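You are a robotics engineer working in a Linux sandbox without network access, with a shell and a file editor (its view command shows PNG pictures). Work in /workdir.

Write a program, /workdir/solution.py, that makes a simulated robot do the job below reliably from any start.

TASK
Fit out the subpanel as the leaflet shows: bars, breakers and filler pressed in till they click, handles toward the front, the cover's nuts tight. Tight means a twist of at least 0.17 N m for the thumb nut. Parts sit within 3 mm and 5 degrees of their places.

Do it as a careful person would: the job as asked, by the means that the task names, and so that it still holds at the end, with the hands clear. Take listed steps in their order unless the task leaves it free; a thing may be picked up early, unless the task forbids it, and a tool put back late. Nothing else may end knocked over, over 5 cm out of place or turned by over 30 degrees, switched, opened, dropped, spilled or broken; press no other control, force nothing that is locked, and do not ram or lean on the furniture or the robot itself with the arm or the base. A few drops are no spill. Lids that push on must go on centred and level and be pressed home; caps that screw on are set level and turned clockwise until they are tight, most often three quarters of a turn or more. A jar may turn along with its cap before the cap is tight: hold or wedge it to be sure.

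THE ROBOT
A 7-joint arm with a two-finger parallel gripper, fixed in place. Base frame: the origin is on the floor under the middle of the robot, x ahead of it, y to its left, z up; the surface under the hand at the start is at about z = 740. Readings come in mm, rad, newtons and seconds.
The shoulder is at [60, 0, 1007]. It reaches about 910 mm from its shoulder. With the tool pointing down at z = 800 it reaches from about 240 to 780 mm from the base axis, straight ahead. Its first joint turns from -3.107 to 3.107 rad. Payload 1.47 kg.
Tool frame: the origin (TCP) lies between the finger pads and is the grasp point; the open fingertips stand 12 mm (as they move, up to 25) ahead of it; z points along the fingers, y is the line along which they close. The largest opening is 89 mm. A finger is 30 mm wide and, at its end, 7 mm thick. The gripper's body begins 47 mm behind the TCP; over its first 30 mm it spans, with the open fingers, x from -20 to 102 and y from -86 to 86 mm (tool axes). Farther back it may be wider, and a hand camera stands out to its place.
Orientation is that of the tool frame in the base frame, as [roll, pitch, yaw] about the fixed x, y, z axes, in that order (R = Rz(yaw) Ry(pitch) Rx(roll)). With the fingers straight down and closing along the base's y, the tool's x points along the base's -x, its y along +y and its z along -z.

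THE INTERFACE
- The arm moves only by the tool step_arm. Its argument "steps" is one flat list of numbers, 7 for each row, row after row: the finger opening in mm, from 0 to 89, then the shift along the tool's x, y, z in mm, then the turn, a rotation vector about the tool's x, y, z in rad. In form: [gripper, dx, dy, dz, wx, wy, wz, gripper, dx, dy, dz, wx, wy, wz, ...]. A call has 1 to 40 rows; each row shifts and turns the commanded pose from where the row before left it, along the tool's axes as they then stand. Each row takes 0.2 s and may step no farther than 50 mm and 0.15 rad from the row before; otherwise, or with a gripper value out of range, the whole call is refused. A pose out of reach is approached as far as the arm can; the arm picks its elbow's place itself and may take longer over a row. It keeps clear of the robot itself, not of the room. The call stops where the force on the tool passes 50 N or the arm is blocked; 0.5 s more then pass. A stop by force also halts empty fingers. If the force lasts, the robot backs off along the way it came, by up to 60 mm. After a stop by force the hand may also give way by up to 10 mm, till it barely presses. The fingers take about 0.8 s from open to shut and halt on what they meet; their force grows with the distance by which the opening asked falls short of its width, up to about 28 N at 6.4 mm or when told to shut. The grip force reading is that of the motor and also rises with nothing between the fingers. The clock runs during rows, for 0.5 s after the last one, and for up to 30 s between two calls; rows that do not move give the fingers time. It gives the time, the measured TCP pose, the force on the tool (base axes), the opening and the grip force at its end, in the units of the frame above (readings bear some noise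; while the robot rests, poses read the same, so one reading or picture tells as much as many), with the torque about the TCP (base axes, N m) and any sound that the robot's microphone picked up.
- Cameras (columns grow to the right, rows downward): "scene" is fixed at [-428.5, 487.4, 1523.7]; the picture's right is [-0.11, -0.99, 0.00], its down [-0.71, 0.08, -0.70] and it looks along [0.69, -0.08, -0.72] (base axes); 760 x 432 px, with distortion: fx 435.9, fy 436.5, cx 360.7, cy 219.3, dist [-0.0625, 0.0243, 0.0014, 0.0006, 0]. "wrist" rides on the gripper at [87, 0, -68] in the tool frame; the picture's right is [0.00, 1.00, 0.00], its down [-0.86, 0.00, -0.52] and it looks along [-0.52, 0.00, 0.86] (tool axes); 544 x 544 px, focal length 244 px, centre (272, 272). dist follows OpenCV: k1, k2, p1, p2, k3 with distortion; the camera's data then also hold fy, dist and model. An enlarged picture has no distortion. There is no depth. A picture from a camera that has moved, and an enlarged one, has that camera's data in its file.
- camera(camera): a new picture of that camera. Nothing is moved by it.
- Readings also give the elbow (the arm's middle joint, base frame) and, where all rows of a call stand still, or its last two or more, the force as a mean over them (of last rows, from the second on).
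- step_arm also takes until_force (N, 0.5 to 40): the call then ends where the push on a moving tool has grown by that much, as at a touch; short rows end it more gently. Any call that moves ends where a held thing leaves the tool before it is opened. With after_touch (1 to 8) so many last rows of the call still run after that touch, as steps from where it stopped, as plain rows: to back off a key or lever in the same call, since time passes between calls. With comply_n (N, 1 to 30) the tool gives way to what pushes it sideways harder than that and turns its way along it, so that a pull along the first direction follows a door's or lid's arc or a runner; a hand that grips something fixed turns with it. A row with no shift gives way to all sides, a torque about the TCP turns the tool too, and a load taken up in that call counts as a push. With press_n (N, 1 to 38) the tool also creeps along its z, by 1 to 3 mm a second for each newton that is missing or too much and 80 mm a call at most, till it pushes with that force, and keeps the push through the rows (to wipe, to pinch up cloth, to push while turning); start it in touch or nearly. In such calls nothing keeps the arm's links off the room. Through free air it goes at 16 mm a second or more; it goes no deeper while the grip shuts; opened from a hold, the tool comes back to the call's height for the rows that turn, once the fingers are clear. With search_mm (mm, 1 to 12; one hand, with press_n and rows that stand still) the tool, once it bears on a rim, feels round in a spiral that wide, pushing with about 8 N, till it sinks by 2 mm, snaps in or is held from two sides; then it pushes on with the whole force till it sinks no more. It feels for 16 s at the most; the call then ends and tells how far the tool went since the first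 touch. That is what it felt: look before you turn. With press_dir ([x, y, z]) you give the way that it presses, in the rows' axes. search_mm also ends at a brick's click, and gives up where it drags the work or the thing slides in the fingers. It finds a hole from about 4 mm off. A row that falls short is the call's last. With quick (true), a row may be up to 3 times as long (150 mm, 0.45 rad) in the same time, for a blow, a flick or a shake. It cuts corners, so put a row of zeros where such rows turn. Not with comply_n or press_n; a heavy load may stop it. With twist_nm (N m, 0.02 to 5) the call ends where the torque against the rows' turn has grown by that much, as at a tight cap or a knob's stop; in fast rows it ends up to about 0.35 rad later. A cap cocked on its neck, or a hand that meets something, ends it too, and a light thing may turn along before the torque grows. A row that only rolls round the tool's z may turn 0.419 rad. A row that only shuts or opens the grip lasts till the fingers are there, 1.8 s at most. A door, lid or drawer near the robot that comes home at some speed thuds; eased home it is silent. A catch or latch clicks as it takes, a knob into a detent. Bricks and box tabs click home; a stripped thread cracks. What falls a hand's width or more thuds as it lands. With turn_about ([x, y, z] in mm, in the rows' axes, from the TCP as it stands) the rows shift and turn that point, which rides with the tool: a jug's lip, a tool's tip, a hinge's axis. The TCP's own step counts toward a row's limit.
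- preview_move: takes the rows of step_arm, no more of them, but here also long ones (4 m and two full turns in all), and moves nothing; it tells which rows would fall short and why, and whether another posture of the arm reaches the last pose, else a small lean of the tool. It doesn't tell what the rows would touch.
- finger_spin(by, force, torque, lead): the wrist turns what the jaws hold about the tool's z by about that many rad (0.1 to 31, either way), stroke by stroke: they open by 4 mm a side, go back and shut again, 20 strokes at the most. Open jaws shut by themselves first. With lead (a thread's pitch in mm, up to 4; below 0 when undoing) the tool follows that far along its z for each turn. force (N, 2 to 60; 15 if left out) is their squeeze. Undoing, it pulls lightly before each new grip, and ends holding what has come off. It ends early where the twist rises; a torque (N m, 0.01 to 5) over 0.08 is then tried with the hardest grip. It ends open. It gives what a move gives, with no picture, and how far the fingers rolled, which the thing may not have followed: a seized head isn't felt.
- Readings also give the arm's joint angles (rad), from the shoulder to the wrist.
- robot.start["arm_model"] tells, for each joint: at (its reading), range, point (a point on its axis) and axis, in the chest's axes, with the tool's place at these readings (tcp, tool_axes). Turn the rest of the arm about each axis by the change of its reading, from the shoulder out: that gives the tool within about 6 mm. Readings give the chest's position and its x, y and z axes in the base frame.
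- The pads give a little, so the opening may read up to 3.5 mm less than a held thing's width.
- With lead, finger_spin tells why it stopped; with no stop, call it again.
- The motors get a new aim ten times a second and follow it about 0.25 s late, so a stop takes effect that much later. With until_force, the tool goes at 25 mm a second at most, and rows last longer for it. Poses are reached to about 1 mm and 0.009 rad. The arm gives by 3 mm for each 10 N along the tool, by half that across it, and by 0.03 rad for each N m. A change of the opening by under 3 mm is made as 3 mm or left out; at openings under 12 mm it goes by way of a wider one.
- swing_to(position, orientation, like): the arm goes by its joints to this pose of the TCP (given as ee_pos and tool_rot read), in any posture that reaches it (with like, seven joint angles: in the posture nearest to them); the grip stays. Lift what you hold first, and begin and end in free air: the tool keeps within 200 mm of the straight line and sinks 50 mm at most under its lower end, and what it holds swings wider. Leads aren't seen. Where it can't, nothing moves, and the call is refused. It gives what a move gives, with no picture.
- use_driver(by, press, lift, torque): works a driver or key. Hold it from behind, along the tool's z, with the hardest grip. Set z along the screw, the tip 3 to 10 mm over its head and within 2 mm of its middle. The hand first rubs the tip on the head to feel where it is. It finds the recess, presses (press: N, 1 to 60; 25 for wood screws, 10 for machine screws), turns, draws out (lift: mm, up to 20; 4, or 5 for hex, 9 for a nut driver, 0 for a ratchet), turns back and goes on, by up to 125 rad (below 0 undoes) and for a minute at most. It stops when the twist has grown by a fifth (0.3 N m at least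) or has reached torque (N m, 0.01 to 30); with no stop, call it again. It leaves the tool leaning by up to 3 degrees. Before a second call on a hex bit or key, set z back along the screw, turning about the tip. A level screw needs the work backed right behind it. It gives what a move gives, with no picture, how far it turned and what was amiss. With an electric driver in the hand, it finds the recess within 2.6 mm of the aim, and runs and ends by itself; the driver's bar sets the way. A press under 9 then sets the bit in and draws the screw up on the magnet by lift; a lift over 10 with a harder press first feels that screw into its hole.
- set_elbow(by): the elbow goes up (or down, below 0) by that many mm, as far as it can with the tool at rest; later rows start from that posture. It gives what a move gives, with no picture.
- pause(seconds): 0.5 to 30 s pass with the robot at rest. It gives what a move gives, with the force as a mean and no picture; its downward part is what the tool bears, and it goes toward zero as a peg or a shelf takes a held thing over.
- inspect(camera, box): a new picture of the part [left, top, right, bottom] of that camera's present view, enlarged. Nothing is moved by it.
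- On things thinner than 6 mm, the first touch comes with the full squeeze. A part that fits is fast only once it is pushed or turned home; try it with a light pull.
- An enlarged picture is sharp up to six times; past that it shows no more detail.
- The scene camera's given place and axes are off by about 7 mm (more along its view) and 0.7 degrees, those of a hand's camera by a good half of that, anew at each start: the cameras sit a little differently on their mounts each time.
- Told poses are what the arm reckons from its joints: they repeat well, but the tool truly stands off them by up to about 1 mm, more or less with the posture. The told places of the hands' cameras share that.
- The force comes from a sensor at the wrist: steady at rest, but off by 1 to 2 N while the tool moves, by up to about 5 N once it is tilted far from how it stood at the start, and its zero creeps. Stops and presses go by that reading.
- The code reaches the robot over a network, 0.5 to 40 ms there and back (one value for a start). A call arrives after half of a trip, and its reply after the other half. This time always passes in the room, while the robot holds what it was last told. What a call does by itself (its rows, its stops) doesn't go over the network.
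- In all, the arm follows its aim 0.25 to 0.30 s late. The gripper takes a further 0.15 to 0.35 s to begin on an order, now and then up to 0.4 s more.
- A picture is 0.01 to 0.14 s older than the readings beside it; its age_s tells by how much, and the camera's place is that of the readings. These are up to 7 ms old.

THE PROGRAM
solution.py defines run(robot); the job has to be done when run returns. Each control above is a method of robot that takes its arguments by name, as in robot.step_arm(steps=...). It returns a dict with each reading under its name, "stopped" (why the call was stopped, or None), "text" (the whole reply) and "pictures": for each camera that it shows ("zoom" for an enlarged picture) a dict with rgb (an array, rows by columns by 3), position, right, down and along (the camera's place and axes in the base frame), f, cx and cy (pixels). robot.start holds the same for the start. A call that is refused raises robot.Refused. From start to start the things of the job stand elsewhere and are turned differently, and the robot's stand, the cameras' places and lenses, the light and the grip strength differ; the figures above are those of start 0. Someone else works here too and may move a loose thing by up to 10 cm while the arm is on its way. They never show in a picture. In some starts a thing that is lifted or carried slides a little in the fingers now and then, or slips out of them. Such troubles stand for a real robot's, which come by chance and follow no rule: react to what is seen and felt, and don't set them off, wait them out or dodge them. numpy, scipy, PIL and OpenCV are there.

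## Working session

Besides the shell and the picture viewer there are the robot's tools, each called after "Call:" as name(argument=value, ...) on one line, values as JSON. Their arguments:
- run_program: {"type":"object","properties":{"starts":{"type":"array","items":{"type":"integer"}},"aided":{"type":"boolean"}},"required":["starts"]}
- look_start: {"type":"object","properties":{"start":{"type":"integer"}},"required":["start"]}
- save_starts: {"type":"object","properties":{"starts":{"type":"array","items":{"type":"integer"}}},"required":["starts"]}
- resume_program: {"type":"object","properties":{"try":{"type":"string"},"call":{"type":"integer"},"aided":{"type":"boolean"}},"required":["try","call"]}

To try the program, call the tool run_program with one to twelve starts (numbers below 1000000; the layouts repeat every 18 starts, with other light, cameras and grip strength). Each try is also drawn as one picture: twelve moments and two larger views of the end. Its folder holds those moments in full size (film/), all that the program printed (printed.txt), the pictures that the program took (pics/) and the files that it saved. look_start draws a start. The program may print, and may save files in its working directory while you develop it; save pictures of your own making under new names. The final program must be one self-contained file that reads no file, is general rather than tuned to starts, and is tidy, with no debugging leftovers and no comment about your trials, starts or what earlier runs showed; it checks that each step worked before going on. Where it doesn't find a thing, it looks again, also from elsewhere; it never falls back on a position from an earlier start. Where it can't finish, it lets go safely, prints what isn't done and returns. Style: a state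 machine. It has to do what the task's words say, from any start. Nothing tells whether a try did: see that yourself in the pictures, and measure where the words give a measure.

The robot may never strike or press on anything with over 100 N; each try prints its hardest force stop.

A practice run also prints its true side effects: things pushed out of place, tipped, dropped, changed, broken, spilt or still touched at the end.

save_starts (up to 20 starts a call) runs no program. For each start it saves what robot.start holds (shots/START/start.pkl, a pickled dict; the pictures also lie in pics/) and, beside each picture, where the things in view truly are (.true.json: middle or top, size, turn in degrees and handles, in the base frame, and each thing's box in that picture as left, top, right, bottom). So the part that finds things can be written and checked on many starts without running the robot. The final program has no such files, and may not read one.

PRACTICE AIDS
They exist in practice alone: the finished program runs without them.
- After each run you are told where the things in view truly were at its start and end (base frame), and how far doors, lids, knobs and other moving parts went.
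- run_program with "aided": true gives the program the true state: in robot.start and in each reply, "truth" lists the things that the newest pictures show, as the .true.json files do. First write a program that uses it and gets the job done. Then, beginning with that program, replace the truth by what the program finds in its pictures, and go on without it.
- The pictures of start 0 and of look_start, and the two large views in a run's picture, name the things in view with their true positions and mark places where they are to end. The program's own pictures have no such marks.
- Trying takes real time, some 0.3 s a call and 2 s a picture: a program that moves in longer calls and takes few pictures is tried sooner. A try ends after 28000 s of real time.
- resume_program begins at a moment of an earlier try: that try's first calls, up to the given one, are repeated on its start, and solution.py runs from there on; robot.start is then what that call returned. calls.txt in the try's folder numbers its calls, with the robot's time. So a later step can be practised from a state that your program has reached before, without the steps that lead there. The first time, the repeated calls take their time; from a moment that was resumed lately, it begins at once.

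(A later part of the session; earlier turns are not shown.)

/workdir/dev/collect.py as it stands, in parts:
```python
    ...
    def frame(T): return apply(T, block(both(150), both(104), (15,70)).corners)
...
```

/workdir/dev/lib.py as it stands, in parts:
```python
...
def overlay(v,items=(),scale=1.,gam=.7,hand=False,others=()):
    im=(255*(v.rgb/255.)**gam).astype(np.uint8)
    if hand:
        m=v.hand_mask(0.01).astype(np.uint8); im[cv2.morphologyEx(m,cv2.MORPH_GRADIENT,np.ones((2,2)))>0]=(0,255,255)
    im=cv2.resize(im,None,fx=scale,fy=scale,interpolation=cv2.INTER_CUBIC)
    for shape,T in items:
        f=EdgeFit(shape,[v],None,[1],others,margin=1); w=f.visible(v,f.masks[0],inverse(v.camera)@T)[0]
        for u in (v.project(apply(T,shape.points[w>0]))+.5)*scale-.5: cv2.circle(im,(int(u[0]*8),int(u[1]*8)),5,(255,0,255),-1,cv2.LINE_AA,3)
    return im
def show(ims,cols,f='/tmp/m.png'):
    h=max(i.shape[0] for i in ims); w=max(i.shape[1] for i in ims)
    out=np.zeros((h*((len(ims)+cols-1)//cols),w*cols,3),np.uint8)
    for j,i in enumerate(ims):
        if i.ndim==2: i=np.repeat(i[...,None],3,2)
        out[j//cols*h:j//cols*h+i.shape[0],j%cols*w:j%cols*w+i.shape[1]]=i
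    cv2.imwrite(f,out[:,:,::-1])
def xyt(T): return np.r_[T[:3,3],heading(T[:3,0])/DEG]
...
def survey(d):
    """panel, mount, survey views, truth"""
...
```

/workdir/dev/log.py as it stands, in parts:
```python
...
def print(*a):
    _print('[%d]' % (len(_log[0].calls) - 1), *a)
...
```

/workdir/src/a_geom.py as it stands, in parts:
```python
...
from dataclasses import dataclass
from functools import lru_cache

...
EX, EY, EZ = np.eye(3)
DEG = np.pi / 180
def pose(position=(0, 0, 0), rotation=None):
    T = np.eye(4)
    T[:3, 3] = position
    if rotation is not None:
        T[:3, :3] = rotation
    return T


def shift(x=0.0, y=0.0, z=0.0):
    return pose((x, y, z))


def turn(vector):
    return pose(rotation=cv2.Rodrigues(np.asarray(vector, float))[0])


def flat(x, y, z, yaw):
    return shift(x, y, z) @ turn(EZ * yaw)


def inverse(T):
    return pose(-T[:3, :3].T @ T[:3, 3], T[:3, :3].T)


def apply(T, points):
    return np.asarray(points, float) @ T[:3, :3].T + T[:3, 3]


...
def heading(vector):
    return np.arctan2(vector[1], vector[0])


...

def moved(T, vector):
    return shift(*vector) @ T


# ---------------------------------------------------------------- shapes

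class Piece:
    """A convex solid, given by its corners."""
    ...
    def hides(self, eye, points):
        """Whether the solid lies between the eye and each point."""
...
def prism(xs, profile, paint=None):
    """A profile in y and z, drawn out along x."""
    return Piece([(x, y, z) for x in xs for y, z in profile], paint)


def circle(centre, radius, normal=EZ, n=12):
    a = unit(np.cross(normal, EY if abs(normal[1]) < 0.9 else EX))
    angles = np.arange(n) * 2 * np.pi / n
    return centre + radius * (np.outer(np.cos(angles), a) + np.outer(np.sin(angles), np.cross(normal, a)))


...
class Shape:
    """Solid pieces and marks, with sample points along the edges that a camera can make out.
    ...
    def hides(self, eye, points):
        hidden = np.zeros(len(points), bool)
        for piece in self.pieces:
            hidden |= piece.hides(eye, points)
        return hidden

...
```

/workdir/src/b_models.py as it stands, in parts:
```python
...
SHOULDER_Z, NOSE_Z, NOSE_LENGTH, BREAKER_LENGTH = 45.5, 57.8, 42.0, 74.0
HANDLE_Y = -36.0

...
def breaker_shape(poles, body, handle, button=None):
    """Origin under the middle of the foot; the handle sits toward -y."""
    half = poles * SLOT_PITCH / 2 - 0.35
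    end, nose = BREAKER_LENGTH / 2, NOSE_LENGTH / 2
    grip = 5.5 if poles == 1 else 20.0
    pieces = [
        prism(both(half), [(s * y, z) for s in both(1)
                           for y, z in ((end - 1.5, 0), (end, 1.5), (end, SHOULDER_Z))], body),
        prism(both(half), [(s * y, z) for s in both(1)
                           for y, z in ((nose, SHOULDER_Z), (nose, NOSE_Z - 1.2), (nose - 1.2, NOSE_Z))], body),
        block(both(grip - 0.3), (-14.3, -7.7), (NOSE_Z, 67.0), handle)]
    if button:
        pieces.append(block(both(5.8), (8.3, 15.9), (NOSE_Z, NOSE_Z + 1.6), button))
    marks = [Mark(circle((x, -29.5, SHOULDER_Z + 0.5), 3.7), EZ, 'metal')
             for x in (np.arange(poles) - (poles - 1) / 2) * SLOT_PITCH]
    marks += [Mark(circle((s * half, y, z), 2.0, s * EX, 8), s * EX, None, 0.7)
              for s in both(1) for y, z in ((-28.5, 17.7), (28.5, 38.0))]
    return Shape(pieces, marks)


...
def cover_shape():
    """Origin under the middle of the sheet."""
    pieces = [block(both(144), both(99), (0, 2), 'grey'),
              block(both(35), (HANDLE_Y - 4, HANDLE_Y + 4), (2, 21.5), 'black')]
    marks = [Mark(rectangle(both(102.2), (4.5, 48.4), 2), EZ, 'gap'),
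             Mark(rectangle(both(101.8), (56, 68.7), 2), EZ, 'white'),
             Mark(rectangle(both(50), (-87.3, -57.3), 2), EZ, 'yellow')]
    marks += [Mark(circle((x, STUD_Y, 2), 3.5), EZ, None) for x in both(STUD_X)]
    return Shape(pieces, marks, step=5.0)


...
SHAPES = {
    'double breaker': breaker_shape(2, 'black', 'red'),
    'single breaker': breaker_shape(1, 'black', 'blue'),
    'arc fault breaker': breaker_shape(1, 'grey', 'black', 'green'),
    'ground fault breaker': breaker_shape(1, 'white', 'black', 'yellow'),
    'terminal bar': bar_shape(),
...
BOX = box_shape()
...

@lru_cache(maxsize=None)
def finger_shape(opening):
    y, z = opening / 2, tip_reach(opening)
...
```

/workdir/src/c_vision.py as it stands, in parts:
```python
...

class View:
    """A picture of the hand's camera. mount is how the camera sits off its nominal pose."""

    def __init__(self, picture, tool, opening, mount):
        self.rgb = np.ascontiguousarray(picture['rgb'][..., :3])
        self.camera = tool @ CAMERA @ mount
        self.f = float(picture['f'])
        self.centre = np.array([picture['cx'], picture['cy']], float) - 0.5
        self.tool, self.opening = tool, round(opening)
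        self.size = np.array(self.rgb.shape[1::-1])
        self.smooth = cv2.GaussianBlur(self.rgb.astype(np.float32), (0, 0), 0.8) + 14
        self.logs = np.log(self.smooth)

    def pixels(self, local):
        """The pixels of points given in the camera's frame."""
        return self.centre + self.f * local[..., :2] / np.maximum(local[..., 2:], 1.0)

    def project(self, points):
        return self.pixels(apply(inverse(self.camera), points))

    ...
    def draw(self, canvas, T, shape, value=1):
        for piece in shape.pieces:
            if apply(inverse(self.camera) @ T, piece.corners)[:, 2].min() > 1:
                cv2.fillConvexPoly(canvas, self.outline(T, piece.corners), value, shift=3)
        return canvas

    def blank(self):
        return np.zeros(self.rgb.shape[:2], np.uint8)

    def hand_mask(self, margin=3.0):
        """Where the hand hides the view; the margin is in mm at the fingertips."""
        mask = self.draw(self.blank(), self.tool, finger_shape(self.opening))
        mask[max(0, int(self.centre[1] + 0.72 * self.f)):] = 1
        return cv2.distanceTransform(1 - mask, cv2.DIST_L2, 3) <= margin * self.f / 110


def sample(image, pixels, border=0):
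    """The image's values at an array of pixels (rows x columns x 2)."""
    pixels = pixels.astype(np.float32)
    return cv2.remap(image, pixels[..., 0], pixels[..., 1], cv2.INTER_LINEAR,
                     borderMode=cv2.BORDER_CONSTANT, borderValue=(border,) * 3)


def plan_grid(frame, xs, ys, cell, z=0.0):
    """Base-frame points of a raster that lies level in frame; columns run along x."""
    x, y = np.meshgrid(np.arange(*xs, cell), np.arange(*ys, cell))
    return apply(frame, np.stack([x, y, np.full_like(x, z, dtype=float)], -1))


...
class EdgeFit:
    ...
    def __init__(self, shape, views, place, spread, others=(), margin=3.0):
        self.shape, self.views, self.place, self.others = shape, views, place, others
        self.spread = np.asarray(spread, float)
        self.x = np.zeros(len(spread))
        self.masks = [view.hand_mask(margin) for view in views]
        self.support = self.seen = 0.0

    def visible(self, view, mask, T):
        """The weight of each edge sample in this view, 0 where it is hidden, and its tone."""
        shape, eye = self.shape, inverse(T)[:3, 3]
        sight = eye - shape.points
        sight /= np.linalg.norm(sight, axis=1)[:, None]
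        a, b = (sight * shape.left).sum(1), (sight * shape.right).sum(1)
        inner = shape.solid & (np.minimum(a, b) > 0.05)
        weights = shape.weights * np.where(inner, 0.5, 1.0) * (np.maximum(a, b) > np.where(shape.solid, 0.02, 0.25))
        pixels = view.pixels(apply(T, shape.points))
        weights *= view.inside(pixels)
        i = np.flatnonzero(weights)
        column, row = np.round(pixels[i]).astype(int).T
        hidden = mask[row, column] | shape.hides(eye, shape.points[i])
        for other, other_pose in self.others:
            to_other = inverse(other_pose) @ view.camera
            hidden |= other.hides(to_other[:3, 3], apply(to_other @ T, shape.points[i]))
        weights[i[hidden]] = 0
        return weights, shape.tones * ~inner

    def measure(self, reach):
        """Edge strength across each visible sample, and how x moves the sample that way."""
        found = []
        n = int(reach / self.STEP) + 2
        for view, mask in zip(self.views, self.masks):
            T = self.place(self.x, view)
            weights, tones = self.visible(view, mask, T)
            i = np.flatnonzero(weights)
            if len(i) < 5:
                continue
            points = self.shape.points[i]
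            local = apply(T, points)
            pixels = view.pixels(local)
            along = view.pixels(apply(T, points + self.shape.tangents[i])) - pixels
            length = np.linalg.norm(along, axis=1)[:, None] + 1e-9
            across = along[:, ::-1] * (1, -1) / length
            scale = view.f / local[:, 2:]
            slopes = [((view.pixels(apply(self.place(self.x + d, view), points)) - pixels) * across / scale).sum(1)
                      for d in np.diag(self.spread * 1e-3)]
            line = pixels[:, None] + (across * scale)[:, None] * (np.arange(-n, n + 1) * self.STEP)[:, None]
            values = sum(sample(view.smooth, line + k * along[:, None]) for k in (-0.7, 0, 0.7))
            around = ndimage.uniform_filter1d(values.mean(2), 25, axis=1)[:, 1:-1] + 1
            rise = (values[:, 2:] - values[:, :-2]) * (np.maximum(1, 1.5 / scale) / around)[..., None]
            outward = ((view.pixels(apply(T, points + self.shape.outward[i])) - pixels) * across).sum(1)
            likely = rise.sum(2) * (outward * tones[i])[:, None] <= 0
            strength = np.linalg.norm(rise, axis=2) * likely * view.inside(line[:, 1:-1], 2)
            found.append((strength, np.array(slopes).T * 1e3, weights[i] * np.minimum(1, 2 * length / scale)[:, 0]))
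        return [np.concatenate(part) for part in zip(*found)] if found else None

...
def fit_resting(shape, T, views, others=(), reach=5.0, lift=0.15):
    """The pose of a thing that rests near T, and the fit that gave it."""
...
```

View /tmp/m.png

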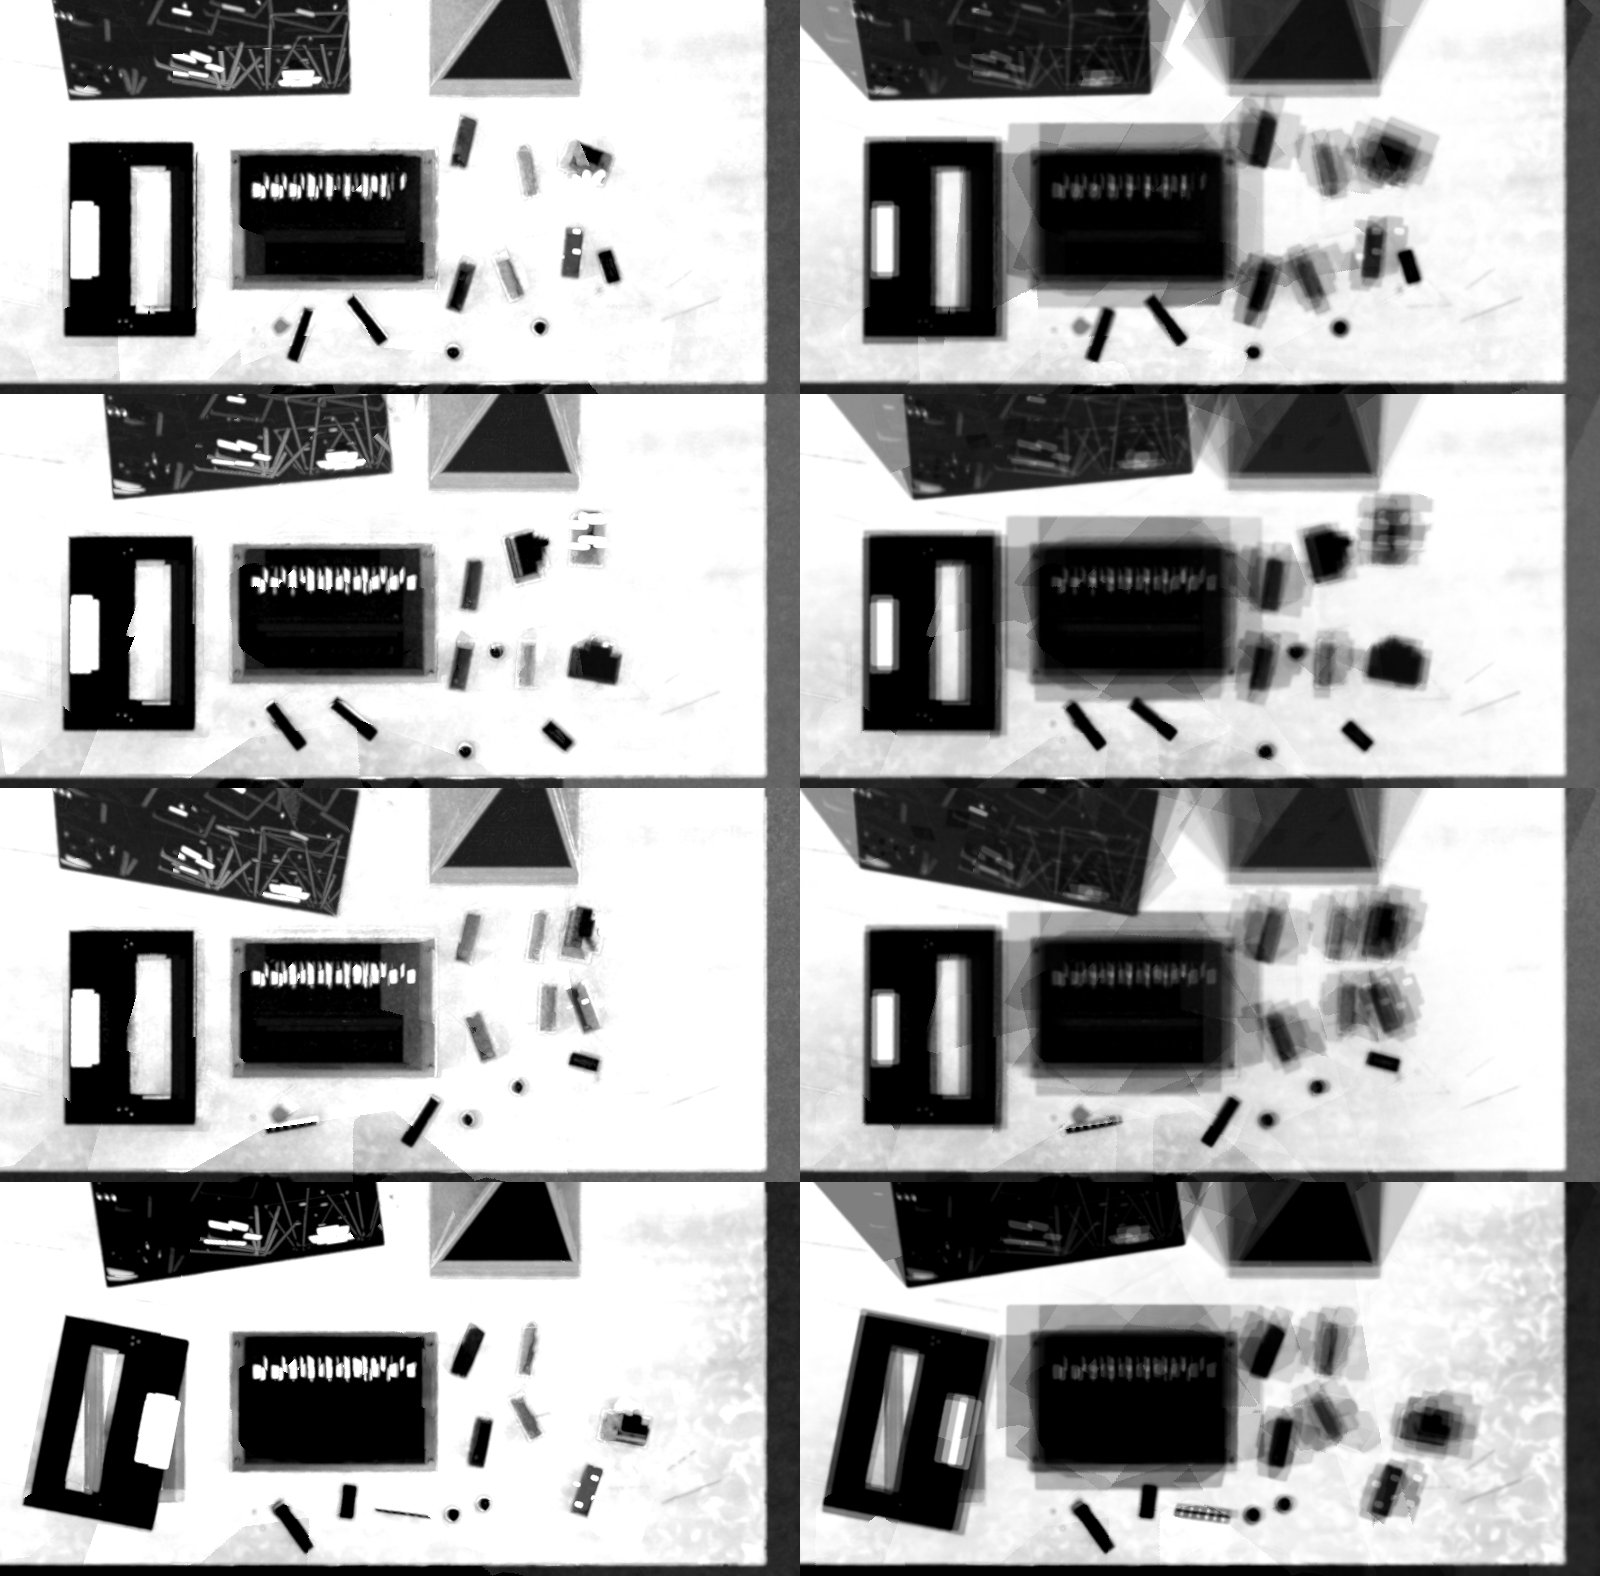

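```bash
cd /workdir; cat > /tmp/t.py <<'E'
exec(open('/workdir/dev/lib.py').read())
def ramp(x,a,b): return np.clip((x-a)/(b-a),0,1)
def colours(v):
    r,g,b=np.moveaxis(v.logs,2,0)
    woodish=(r-b>.25)&(r>g)&(r-g<.35)&~v.hand_mask()
    r,g,b=np.moveaxis(v.logs-np.median(v.logs[woodish],axis=0),2,0)
    return np.dstack([g, g-b+.42, r-g+.18])
ims=[]
for s in (0,3,6,7):
    P,M,V,truth=survey(f'012_start{s}')
    G=plan_grid(P,(-500,700),(-260,330),1.5,3)
    W=[];S=[];I=[]
    for v in V:
        l,y,r=np.moveaxis(colours(v),2,0); ok=~v.hand_mask(6)
        w=ramp(y,.2,.33)*ramp(y,.85,.7)*ramp(l,-1.0,-.7)*ramp(r,.42,.3)*ramp(r,-.05,.05)
        px=v.project(G); W.append(sample(np.float32(w),px)); S.append(sample(np.float32(ok),px)>.99)
    W=np.array(W); S=np.array(S)
    ims+=[np.uint8(255*(W*S).max(0))[::-1],np.uint8(255*(W*S).sum(0)/np.maximum(S.sum(0),1))[::-1]]
show(ims,2)
E
rm /tmp/m.png; python /tmp/t.py
```

```text
(no output)
```

View /tmp/m.png

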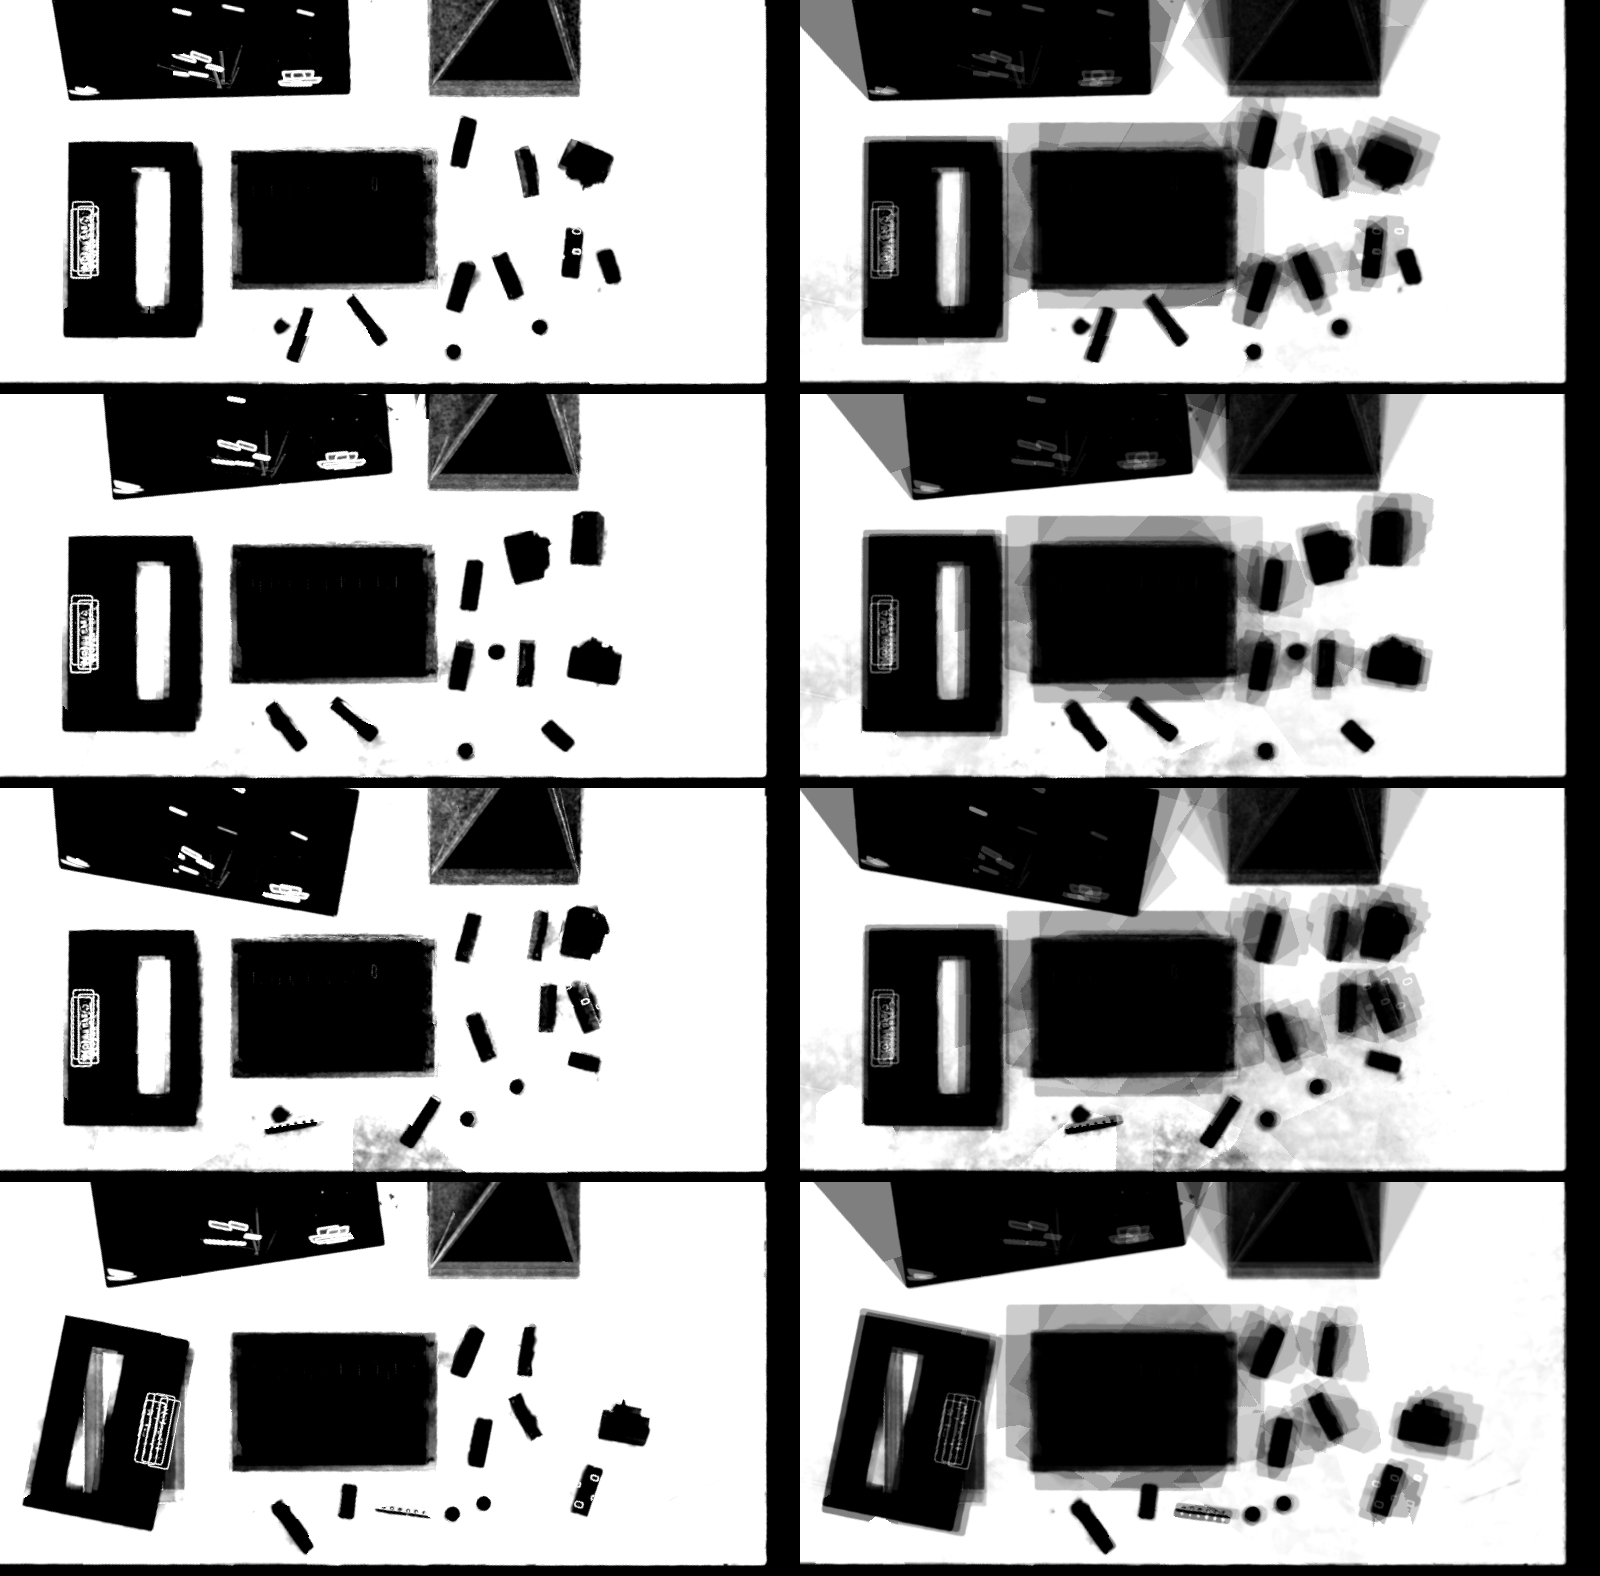

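```bash
cd /workdir; python - <<'E'
p='/workdir/src/a_geom.py'; s=open(p).read()
s=s.replace("from functools import lru_cache","from functools import cached_property, lru_cache")
s=s.replace('''def moved(T, vector):
    return shift(*vector) @ T
''','''def moved(T, vector):
    return shift(*vector) @ T


def ramp(x, zero, one):
    return np.clip((x - zero) / (one - zero), 0, 1)
''')
s=s.replace('''    @lru_cache(maxsize=None)
    def skin(self, step):''','''    @cached_property
    def swatches(self):
        """For each paint, points that show it and the surface's normals there."""
        found = {}
        for piece in self.pieces:
            for plane in piece.planes:
                face = piece.corners[np.abs(piece.corners @ plane[:3] + plane[3]) < 0.01]
                if piece.paint and np.sort(np.ptp(face, axis=0))[1] > 3:
                    found.setdefault(piece.paint, []).append((face, plane[:3]))
        for mark in self.marks:
            if mark.paint:
                found.setdefault(mark.paint, []).append((mark.outline, mark.normal))
        return {paint: (np.vstack([(face + face.mean(0)) / 2 for face, _ in faces]),
                        np.vstack([np.tile(normal, (len(face), 1)) for face, normal in faces]))
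                for paint, faces in found.items()}

    @lru_cache(maxsize=None)
    def skin(self, step):''')
open(p,'w').write(s)
p='/workdir/src/c_vision.py'; s=open(p).read()
s=s.replace('''    def pixels(self, local):''','''    @cached_property
    def colours(self):
        """Each pixel's brightness against the bench's, its yellowness and its redness."""
        red, green, blue = np.moveaxis(self.logs, 2, 0)
        bench = (red - blue > 0.25) & (red > green) & (red - green < 0.35) & ~self.hand_mask()
        usual = np.median(self.logs[bench], axis=0) if bench.mean() > 0.02 else self.logs.mean() + BENCH_TINT
        red, green, blue = np.moveaxis(self.logs - usual + BENCH_TINT, 2, 0)
        return np.dstack([green, green - blue, red - green]).astype(np.float32)

    @cached_property
    def wood(self):
        return PAINTS['wood'](*np.moveaxis(self.colours, 2, 0))

    def pixels(self, local):''',1)
s=s.replace('''
class View:''','''
BENCH_TINT = np.array([0.18, 0.0, -0.42])
PAINTS = {
    'wood': lambda light, yellow, red: (ramp(yellow, 0.18, 0.3) * ramp(yellow, 0.85, 0.7) * ramp(light, -1.0, -0.7)
                                        * ramp(red, 0.42, 0.3) * ramp(red, -0.05, 0.05)),
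    'black': lambda light, yellow, red: ramp(light, -0.35, -0.8),
    'grey': lambda light, yellow, red: ramp(light, -0.8, -0.45) * ramp(light, 0.35, 0.05) * ramp(yellow, 0.35, 0.2),
    'white': lambda light, yellow, red: ramp(light, -0.15, 0.3) * ramp(yellow, 0.35, 0.2),
    'metal': lambda light, yellow, red: ramp(light, -0.9, -0.5) * ramp(yellow, 0.35, 0.2),
    'brass': lambda light, yellow, red: ramp(yellow, 0.15, 0.45),
    'yellow': lambda light, yellow, red: ramp(yellow, 0.45, 0.8),
    'blue': lambda light, yellow, red: ramp(yellow, -0.08, -0.35),
    'red': lambda light, yellow, red: ramp(red, 0.25, 0.6),
    'green': lambda light, yellow, red: ramp(red, -0.08, -0.3),
}


class View:''',1)
s=s.replace('''        self.smooth =''','''        self.hand = cv2.distanceTransform(1 - self.draw_hand(), cv2.DIST_L2, 3) * 110 / self.f
        self.smooth =''')
a=s.index('    def hand_mask'); b=s.index('def sample(')
s=s[:a]+'''    def draw_hand(self):
        mask = self.draw(self.blank(), self.tool, finger_shape(self.opening))
        mask[max(0, int(self.centre[1] + 0.72 * self.f)):] = 1
        return mask

    def hand_mask(self, margin=4.0):
        """Where the hand hides the view; the margin is in mm at the fingertips."""
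        return self.hand <= margin

    def shows(self, shape, T, points, others=(), margin=3.0):
        """Which points of a shape at T are in the picture and hidden by nothing."""
        placed = apply(T, points)
        pixels = self.project(placed)
        shown = self.inside(pixels)
        column, row = np.round(pixels[shown]).astype(int).T
        shown[shown] = self.hand[row, column] > margin
        for solid, where in [(shape, T), *others]:
            to_solid = inverse(where)
            if shown.any():
                shown[shown] = ~solid.hides(apply(to_solid, self.camera[:3, 3]), apply(to_solid, placed[shown]))
        return shown


'''+s[b:]
a=s.index('    def visible(self'); b=s.index('    def measure(self')
s=s[:a]+'''    def visible(self, view, T):
        """The weight of each edge sample in this view, 0 where it is hidden, and its tone."""
        shape = self.shape
        sight = inverse(T)[:3, 3] - shape.points
        sight /= np.linalg.norm(sight, axis=1)[:, None]
        a, b = (sight * shape.left).sum(1), (sight * shape.right).sum(1)
        inner = shape.solid & (np.minimum(a, b) > 0.05)
        weights = shape.weights * np.where(inner, 0.5, 1.0) * (np.maximum(a, b) > np.where(shape.solid, 0.02, 0.25))
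        facing = weights > 0
        weights[facing] *= view.shows(shape, view.camera @ T, shape.points[facing], self.others, self.margin)
        return weights, shape.tones * ~inner

'''+s[b:]
s=s.replace("        self.masks = [view.hand_mask(margin) for view in views]\n","        self.margin = margin\n")
s=s.replace("for view, mask in zip(self.views, self.masks):","for view in self.views:").replace("self.visible(view, mask, T)","self.visible(view, T)")
open(p,'w').write(s)
p='/workdir/src/b_models.py'; s=open(p).read()
s=s.replace("EZ, 'gap')","EZ)")
s=s.replace("""circle((x, -29.5, SHOULDER_Z + 0.5), 3.7), EZ, 'metal')""","""circle((x, -29.5, SHOULDER_Z + 0.5), 3.7), EZ)""")
open(p,'w').write(s)
E
sed -i 's/w=f.visible(v,f.masks\[0\],inverse/w=f.visible(v,inverse/' dev/lib.py
cat > src/e_scene.py <<'E'


# ---------------------------------------------------------------- finding the parts

@dataclass(eq=False)
class Thing:
    kind: str
    pose: np.ndarray

    @property
    def shape(self):
        return SHAPES[self.kind]

    @property
    def solid(self):
        return self.shape, self.pose

    @property
    def middle(self):
        return apply(self.pose, self.shape.middle)

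    @property
    def upright(self):
        return self.pose[2, 2] > 0.95


def rested(kind, rotation, height=0.0):
    """The pose of a thing so turned, with its middle over the origin and its lowest point at height."""
    corners = apply(rotation, SHAPES[kind].corners)
    middle = apply(rotation, SHAPES[kind].middle)
    return moved(rotation, (-middle[0], -middle[1], height - corners[:, 2].min()))


def rests(kind):
    """The ways in which a thing lies, leaving out its twins."""
    if kind == 'panel cover':
        return [rested(kind, np.eye(4), COVER_STAND)]
    tips = [np.zeros(3)]
    if 'breaker' in kind:
        tips += [EY * np.pi / 2]
    if kind == 'terminal bar':
        tips += [EX * np.pi / 2]
    return [rested(kind, turn(tip)) for tip in tips]


def twins(thing):
    """The thing, and the same thing the other way round, which fills the same room."""
    axis = EY if thing.kind == 'terminal bar' else EZ
    middle = thing.shape.pieces[0].corners.mean(0)
    half_turn = shift(*middle) @ turn(axis * np.pi) @ shift(*-middle)
    return [thing] if thing.kind in ('thumb nut', 'filler plate') else [thing, Thing(thing.kind, thing.pose @ half_turn)]


def near(middle, solids, distance):
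    """The solids whose surface may come within a distance of a point."""
    return [(shape, T) for shape, T in solids
            if shape.distance(apply(inverse(T), middle)[None])[0] < distance]


def paint_match(thing, views, others):
    """How well the thing's paints show where they should, from 0 to 1."""
    scores = []
    for paint, (points, normals) in thing.shape.swatches.items():
        total, weight = 0.5, 2.0
        for view in views:
            sight = apply(inverse(thing.pose), view.camera[:3, 3]) - points
            facing = (sight * normals).sum(1) / np.linalg.norm(sight, axis=1)
            w = np.maximum(facing - 0.2, 0) * view.f / np.linalg.norm(sight, axis=1)
            w[w > 0] *= view.shows(*thing.solid, points[w > 0], others)
            colours = sample(view.colours, view.project(apply(thing.pose, points))[None])[0]
            total, weight = total + w @ PAINTS[paint](*colours.T), weight + w.sum()
        scores.append(total / weight)
    return float(np.mean(scores))


def identify(options, views, others, reach=5.0):
    """Of some things that would fill the same room, the one that the views show, and its fit."""
    others = near(options[0].middle, others, 130)
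    guess = max(options, key=lambda thing: paint_match(thing, views, others))
    T, fit = fit_resting(*guess.solid, views, others, reach)
    options = [Thing(thing.kind, T @ inverse(guess.pose) @ thing.pose) for thing in options]
    best = max(options, key=lambda thing: paint_match(thing, views, others))
    best.pose, fit = fit_resting(*best.solid, views, others, 2.5)
    return best, fit


class BenchMap:
    """Where some views show bare bench, as a raster in the panel frame."""

    CELL, XS, YS = 2.5, (-620, 720), (-330, 340)

    def __init__(self, panel, views):
        self.panel, self.views = panel, views
        self.points = plan_grid(panel, self.XS, self.YS, self.CELL, 3.0)
        self.local = apply(inverse(panel), self.points)
        pixels = [view.project(self.points) for view in views]
        seen = np.array([sample(np.float32(~view.hand_mask(6)), p) > 0.99 for view, p in zip(views, pixels)])
        wood = np.array([sample(view.wood, p) for view, p in zip(views, pixels)]) * seen
        self.bare = np.float32(0.65 * wood.max(0) + 0.35 * wood.sum(0) / np.maximum(seen.sum(0), 1))

    def footprint(self, shape, T, margin=0.0):
        """The cells under a shape at T."""
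        cells = np.zeros(self.bare.shape, np.uint8)
        for piece in shape.pieces:
            corners = (apply(inverse(self.panel) @ T, piece.corners)[:, :2] - (self.XS[0], self.YS[0])) / self.CELL
            cv2.fillConvexPoly(cells, cv2.convexHull(np.int32(corners * 8)), 1, shift=3)
        return cv2.distanceTransform(1 - cells, cv2.DIST_L2, 3) * self.CELL <= margin

    def matches(self, shape, rest, most=8):
        """Poses at which the shape's footprint is covered and has bare bench round it."""
        half = int(np.linalg.norm(shape.high - shape.low) / 2 / self.CELL) + 4
        best, yaws = np.full(self.bare.shape, -1.0), np.zeros(self.bare.shape)
        padded = np.pad(self.bare, half)
        for yaw in np.arange(0, 360, 6) * DEG:
            inside = np.zeros((2 * half + 1,) * 2, np.uint8)
            for piece in shape.pieces:
                corners = apply(turn(EZ * yaw) @ rest, piece.corners)[:, :2] / self.CELL + half
                cv2.fillConvexPoly(inside, cv2.convexHull(np.int32(np.round(corners * 8))), 1, shift=3)
            ring = cv2.dilate(inside, np.ones((5, 5), np.uint8)) - inside
            inside = cv2.erode(inside, cv2.getStructuringElement(cv2.MORPH_CROSS, (3, 3)))
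            score = cv2.matchTemplate(padded, np.float32(ring / ring.sum() - inside / inside.sum()), cv2.TM_CCORR)
            yaws[score > best] = yaw
            best = np.maximum(best, score)
        rows, columns = np.nonzero((best == ndimage.maximum_filter(best, 9)) & (best > 0.4))
        return [(best[i], self.panel @ flat(*self.local[i][:2], 0, yaws[i]) @ rest)
                for i in sorted(zip(rows, columns), key=lambda i: -best[i])[:most]]

    def boards(self):
        """The boards that lean behind the work, each as a wedge that is sure to hold it."""
        covered = np.uint8((self.bare < 0.45) & (self.local[..., 1] > 118) & (self.local[..., 1] < 270))
        count, labels = cv2.connectedComponents(cv2.morphologyEx(covered, cv2.MORPH_OPEN, np.ones((9, 9))))
        wedges = []
        for label in range(1, count):
            cells = self.local[labels == label][:, :2]
            if len(cells) * self.CELL ** 2 > 9000 and cells[:, 1].max() > 260 and np.ptp(cells[:, 0]) > 150:
                corners = cv2.boxPoints(cv2.minAreaRect(np.float32(cells)))
                left, right = sorted(sorted(corners, key=lambda c: c[1])[:2], key=lambda c: c[0])
                width = np.linalg.norm(right - left)
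                wedge = prism((-8, width + 8), [(-3, 0), (-3, 14), (165, 275), (400, 275), (400, 0)])
                wedges.append((Shape([wedge]), self.panel @ flat(*left, 0, heading(right - left))))
        return wedges


def silhouette_gain(solid, views, explained):
    """How much more than bare bench the shape would account for in the views, in mm^2."""
    gain = 0.0
    for view, done in zip(views, explained):
        fresh = (view.draw(view.blank(), solid[1], solid[0]) > 0) & (done == 0)
        distance = apply(inverse(view.camera), solid[1][:3, 3])[2]
        gain += (1 - 3 * view.wood[fresh]).sum() * (distance / view.f) ** 2
    return gain


def find_things(bench, wanted, fixed):
    """As many of the wanted kinds as the map's views show, among fixed solids."""
    wanted, found, views = list(wanted), [], bench.views
    explained = [np.uint8(view.hand_mask()) for view in views]
    for view, done in zip(views, explained):
        for shape, T in fixed:
            view.draw(done, T, shape)
    families = {}
    for kind in dict.fromkeys(wanted):
        families.setdefault(tuple(SHAPES[kind].high.round()), []).append(kind)
    guesses = [(kinds, score, T) for kinds in families.values() for rest in rests(kinds[0])
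               for score, T in bench.matches(SHAPES[kinds[0]], rest)]
    taken = np.any([bench.footprint(*solid) for solid in fixed], axis=0)
    ranked = sorted(guesses, key=lambda g: -g[1] ** 2 * silhouette_gain((SHAPES[g[0][0]], g[2]), views, explained))
    for kinds, _, T in ranked:
        options = [twin for kind in kinds if kind in wanted for twin in twins(Thing(kind, T))]
        if not options or taken[bench.footprint(*options[0].solid)].mean() > 0.25:
            continue
        closest = sorted(views, key=lambda view: np.linalg.norm(view.camera[:3, 3] - options[0].middle))[:5]
        others = fixed + [thing.solid for thing in found]
        thing, fit = identify(options, closest, others, 10 if kinds == ['panel cover'] else 5)
        thing.dbg = (_, fit.support, [round(paint_match(Thing(k, t.pose), closest, others), 2) for k in kinds for t in twins(thing)])
        if fit.support > 0.3 and paint_match(thing, closest, others) > 0.3:
            found.append(thing)
            wanted.remove(thing.kind)
            taken |= bench.footprint(*thing.solid)
        else: print('rej', thing.kind, thing.middle, thing.dbg)
    return found
E
sed -i 's/^HANDLE_Y = -36.0/HANDLE_Y, COVER_STAND = -36.0, 18.0/' src/b_models.py
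cat > /tmp/t.py <<'E'
exec(open('/workdir/dev/lib.py').read())
W=['terminal bar']*2+['double breaker']+['arc fault breaker','single breaker']*2+['ground fault breaker','panel cover','thumb nut','thumb nut','filler plate']
for d in sys.argv[1:]:
    P,M,V,truth=survey(d)
    t=time.time(); B=BenchMap(P,V); bo=B.boards(); F=find_things(B,W,[(BOX,P)]+bo); print(d,round(time.time()-t,1),len(F),[(xyt(inverse(P)@T).round(),round(s.high[0])) for s,T in bo])
    for th in F:
        tr=min(truth,key=lambda x:np.linalg.norm(x['centre']-th.middle))
        print('  %-20s'%th.kind,'OK ' if tr['name']==th.kind and (tr['tilt']==0)==th.upright else 'BAD',(th.middle-tr['centre']).round(1),tr['tilt'],round((xyt(th.pose)[3]-tr['yaw']+180)%360-180) if th.upright else (round((heading(th.pose[:3,2])/DEG-tr['yaw']+180)%360-180),round(th.pose[2,0])),np.round(th.dbg[:2],2),th.dbg[2])
E
python /tmp/t.py 012_start0 012_start3 012_start6 012_start7
```

```text
012_start0 3.4 12 [(array([-408.,  182.,    0.,   -0.]), 240), (array([-167.,  187.,    0.,   -0.]), 198), (array([170., 205.,   0.,  -0.]), 196)]
  panel cover          OK  [-0.6 -0.1 -0.1] 0 0 [0.53 0.57] [0.73, 0.32]
  arc fault breaker    OK  [-0.3  0.7  0.1] 0 1 [0.82 0.46] [0.79, 0.27, 0.15, 0.18, 0.3, 0.04]
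  double breaker       OK  [-0.9  1.2  0.2] 90 (-176, 1) [0.74 0.49] [0.83, 0.43]
  single breaker       OK  [-0.4  0.5  0.1] 0 0 [0.77 0.51] [0.16, 0.52, 0.8, 0.39, 0.12, 0.25]
  arc fault breaker    OK  [-0.8 -0.   0.8] 0 0 [0.73 0.46] [0.74, 0.26, 0.11, 0.16, 0.27, 0.06]
  single breaker       OK  [ 0.1  0.9 -0. ] 0 1 [0.71 0.51] [0.15, 0.59, 0.85, 0.43, 0.14, 0.32]
  ground fault breaker OK  [-0.3  1.   0.4] 0 -1 [0.75 0.46] [0.39, 0.25, 0.05, 0.05, 0.51, 0.17]
  filler plate         OK  [-0.7  1.   0.4] 0 180 [0.93 0.56] [0.91]
  terminal bar         OK  [-0.7  0.5  1.1] 90 (-90, 0) [0.87 0.51] [0.42, 0.36]
  terminal bar         OK  [-1.7 -0.1  1.4] 90 (-90, 0) [0.84 0.57] [0.45, 0.36]
  thumb nut            OK  [-0.4  0.6  1.6] 0 109 [0.9  0.51] [0.72]
  thumb nut            OK  [-0.4 -0.2  1.7] 0 -29 [0.92 0.55] [0.62]
012_start3 3.3 12 [(array([-338.,  180.,    0.,   -0.]), 430), (array([168., 202.,   0.,  -0.]), 198)]
  panel cover          OK  [ 0.1 -0.   0. ] 0 0 [0.53 0.59] [0.7, 0.32]
  arc fault breaker    OK  [ 0.3 -0.1 -0.8] 0 0 [0.78 0.47] [0.81, 0.31, 0.08, 0.12, 0.29, 0.05]
  ground fault breaker OK  [-0.4 -0.6  0.2] 90 (-178, 1) [0.77 0.48] [0.37, 0.2, 0.04, 0.04, 0.66, 0.47]
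  single breaker       OK  [-0.  -0.1 -0.2] 90 (-178, 1) [0.77 0.52] [0.36, 0.4, 0.75, 0.48, 0.35, 0.33]
  double breaker       OK  [-0.1 -0.2 -0.9] 0 0 [0.72 0.44] [0.85, 0.44]
  single breaker       OK  [-0.4 -0.8 -0.1] 0 0 [0.77 0.46] [0.17, 0.53, 0.76, 0.36, 0.12, 0.26]
  arc fault breaker    OK  [ 0.1 -0.3 -0.6] 0 0 [0.7  0.43] [0.71, 0.27, 0.11, 0.14, 0.25, 0.06]
  filler plate         OK  [-0.4  0.2 -0.2] 0 -180 [0.9  0.46] [0.81]
  terminal bar         OK  [-0.9  0.1  0.7] 90 (90, 0) [0.8  0.55] [0.36, 0.35]
  thumb nut            OK  [-0.2 -0.4  0.6] 0 79 [0.82 0.56] [0.81]
  terminal bar         OK  [-1.1  0.7  0.9] 90 (-90, 0) [0.75 0.55] [0.35, 0.29]
  thumb nut            OK  [0.2 0.4 0.8] 0 17 [0.9  0.52] [0.6]
rej single breaker [823.913 217.014 752.29 ] (np.float64(0.6506017446517944), 0.26758614061932623, [0.38, 0.31, 0.48, 0.48, 0.37, 0.29])
012_start6 3.7 12 [(array([-412.,  142.,    0.,    0.]), 443), (array([168., 200.,   0.,   0.]), 200)]
  panel cover          OK  [-0.2 -1.4 -1.3] 0 0 [0.54 0.53] [0.7, 0.33]
  arc fault breaker    OK  [-0.9 -0.5 -2.1] 0 1 [0.72 0.49] [0.79, 0.29, 0.11, 0.15, 0.3, 0.06]
  arc fault breaker    OK  [-0.8 -0.2 -1.2] 0 0 [0.74 0.45] [0.65, 0.26, 0.14, 0.15, 0.22, 0.08]
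  double breaker       OK  [-1.3  0.2 -1.3] 90 (-176, 1) [0.64 0.47] [0.85, 0.52]
  single breaker       OK  [-1.  -0.  -1.2] 0 0 [0.71 0.45] [0.16, 0.51, 0.75, 0.36, 0.09, 0.23]
  single breaker       OK  [-0.3 -0.5 -1.5] 0 0 [0.59 0.42] [0.14, 0.58, 0.85, 0.42, 0.13, 0.32]
  ground fault breaker OK  [-0.3 -0.7 -1.4] 0 0 [0.51 0.44] [0.29, 0.18, 0.05, 0.06, 0.53, 0.2]
  filler plate         OK  [-0.3 -0.5 -0.8] 0 0 [0.87 0.52] [0.75]
  terminal bar         OK  [ 0.1 -1.4  0. ] 90 (90, 0) [0.78 0.55] [0.44, 0.42]
  thumb nut            OK  [-1.  -0.2  0.1] 0 -22 [0.81 0.5 ] [0.42]
  thumb nut            OK  [-1.  -0.5 -0.3] 0 85 [0.84 0.53] [0.56]
  terminal bar         BAD [-0.  -1.7 -0.1] 0 (0, 0) [0.77 0.54] [0.58, 0.53]
rej terminal bar [639.006 519.171 745.502] (np.float64(0.6315927505493164), 0.2890889939724829, [0.4, 0.32])
rej terminal bar [632.401 511.308 746.881] (np.float64(0.5867220163345337), 0.2707615630151037, [0.33, 0.25])
rej terminal bar [618.919 521.235 746.94 ] (np.float64(0.5384349822998047), 0.2565488799508622, [0.33, 0.25])
012_start7 3.8 12 [(array([-352.,  182.,    0.,    0.]), 326), (array([170., 210.,   0.,   0.]), 206)]
  panel cover          OK  [-0.2 -0.4 -1.4] 0 0 [0.54 0.6 ] [0.74, 0.36]
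  double breaker       OK  [-0.3  0.2 -0.7] 90 (-176, 1) [0.78 0.52] [0.8, 0.45]
  arc fault breaker    OK  [-0.2 -0.  -1.2] 0 1 [0.81 0.45] [0.8, 0.3, 0.06, 0.1, 0.29, 0.06]
  arc fault breaker    OK  [-0.2 -0.2 -1.1] 0 0 [0.75 0.5 ] [0.82, 0.3, 0.09, 0.12, 0.31, 0.05]
  single breaker       OK  [-0.3  0.   0. ] 0 0 [0.74 0.48] [0.14, 0.53, 0.84, 0.42, 0.12, 0.27]
  single breaker       OK  [-0.4 -0.3 -0.6] 0 0 [0.74 0.47] [0.15, 0.58, 0.85, 0.42, 0.15, 0.32]
  ground fault breaker OK  [ 0.1  0.3 -0.8] 0 0 [0.73 0.37] [0.42, 0.26, 0.05, 0.06, 0.51, 0.16]
  filler plate         OK  [-0.1 -0.5 -0.6] 0 0 [0.88 0.44] [0.82]
  terminal bar         OK  [-0.8 -0.2  0. ] 90 (-90, 0) [0.73 0.61] [0.34, 0.3]
  terminal bar         BAD [-18.9 247.2 -28.2] 0 (121, 0) [0.61 0.32] [0.39, 0.31]
  thumb nut            OK  [ 0.3 -0.1 -0. ] 0 7 [0.89 0.53] [0.89]
  thumb nut            OK  [-0.  -0.3 -0.2] 0 45 [0.9  0.53] [0.88]
```

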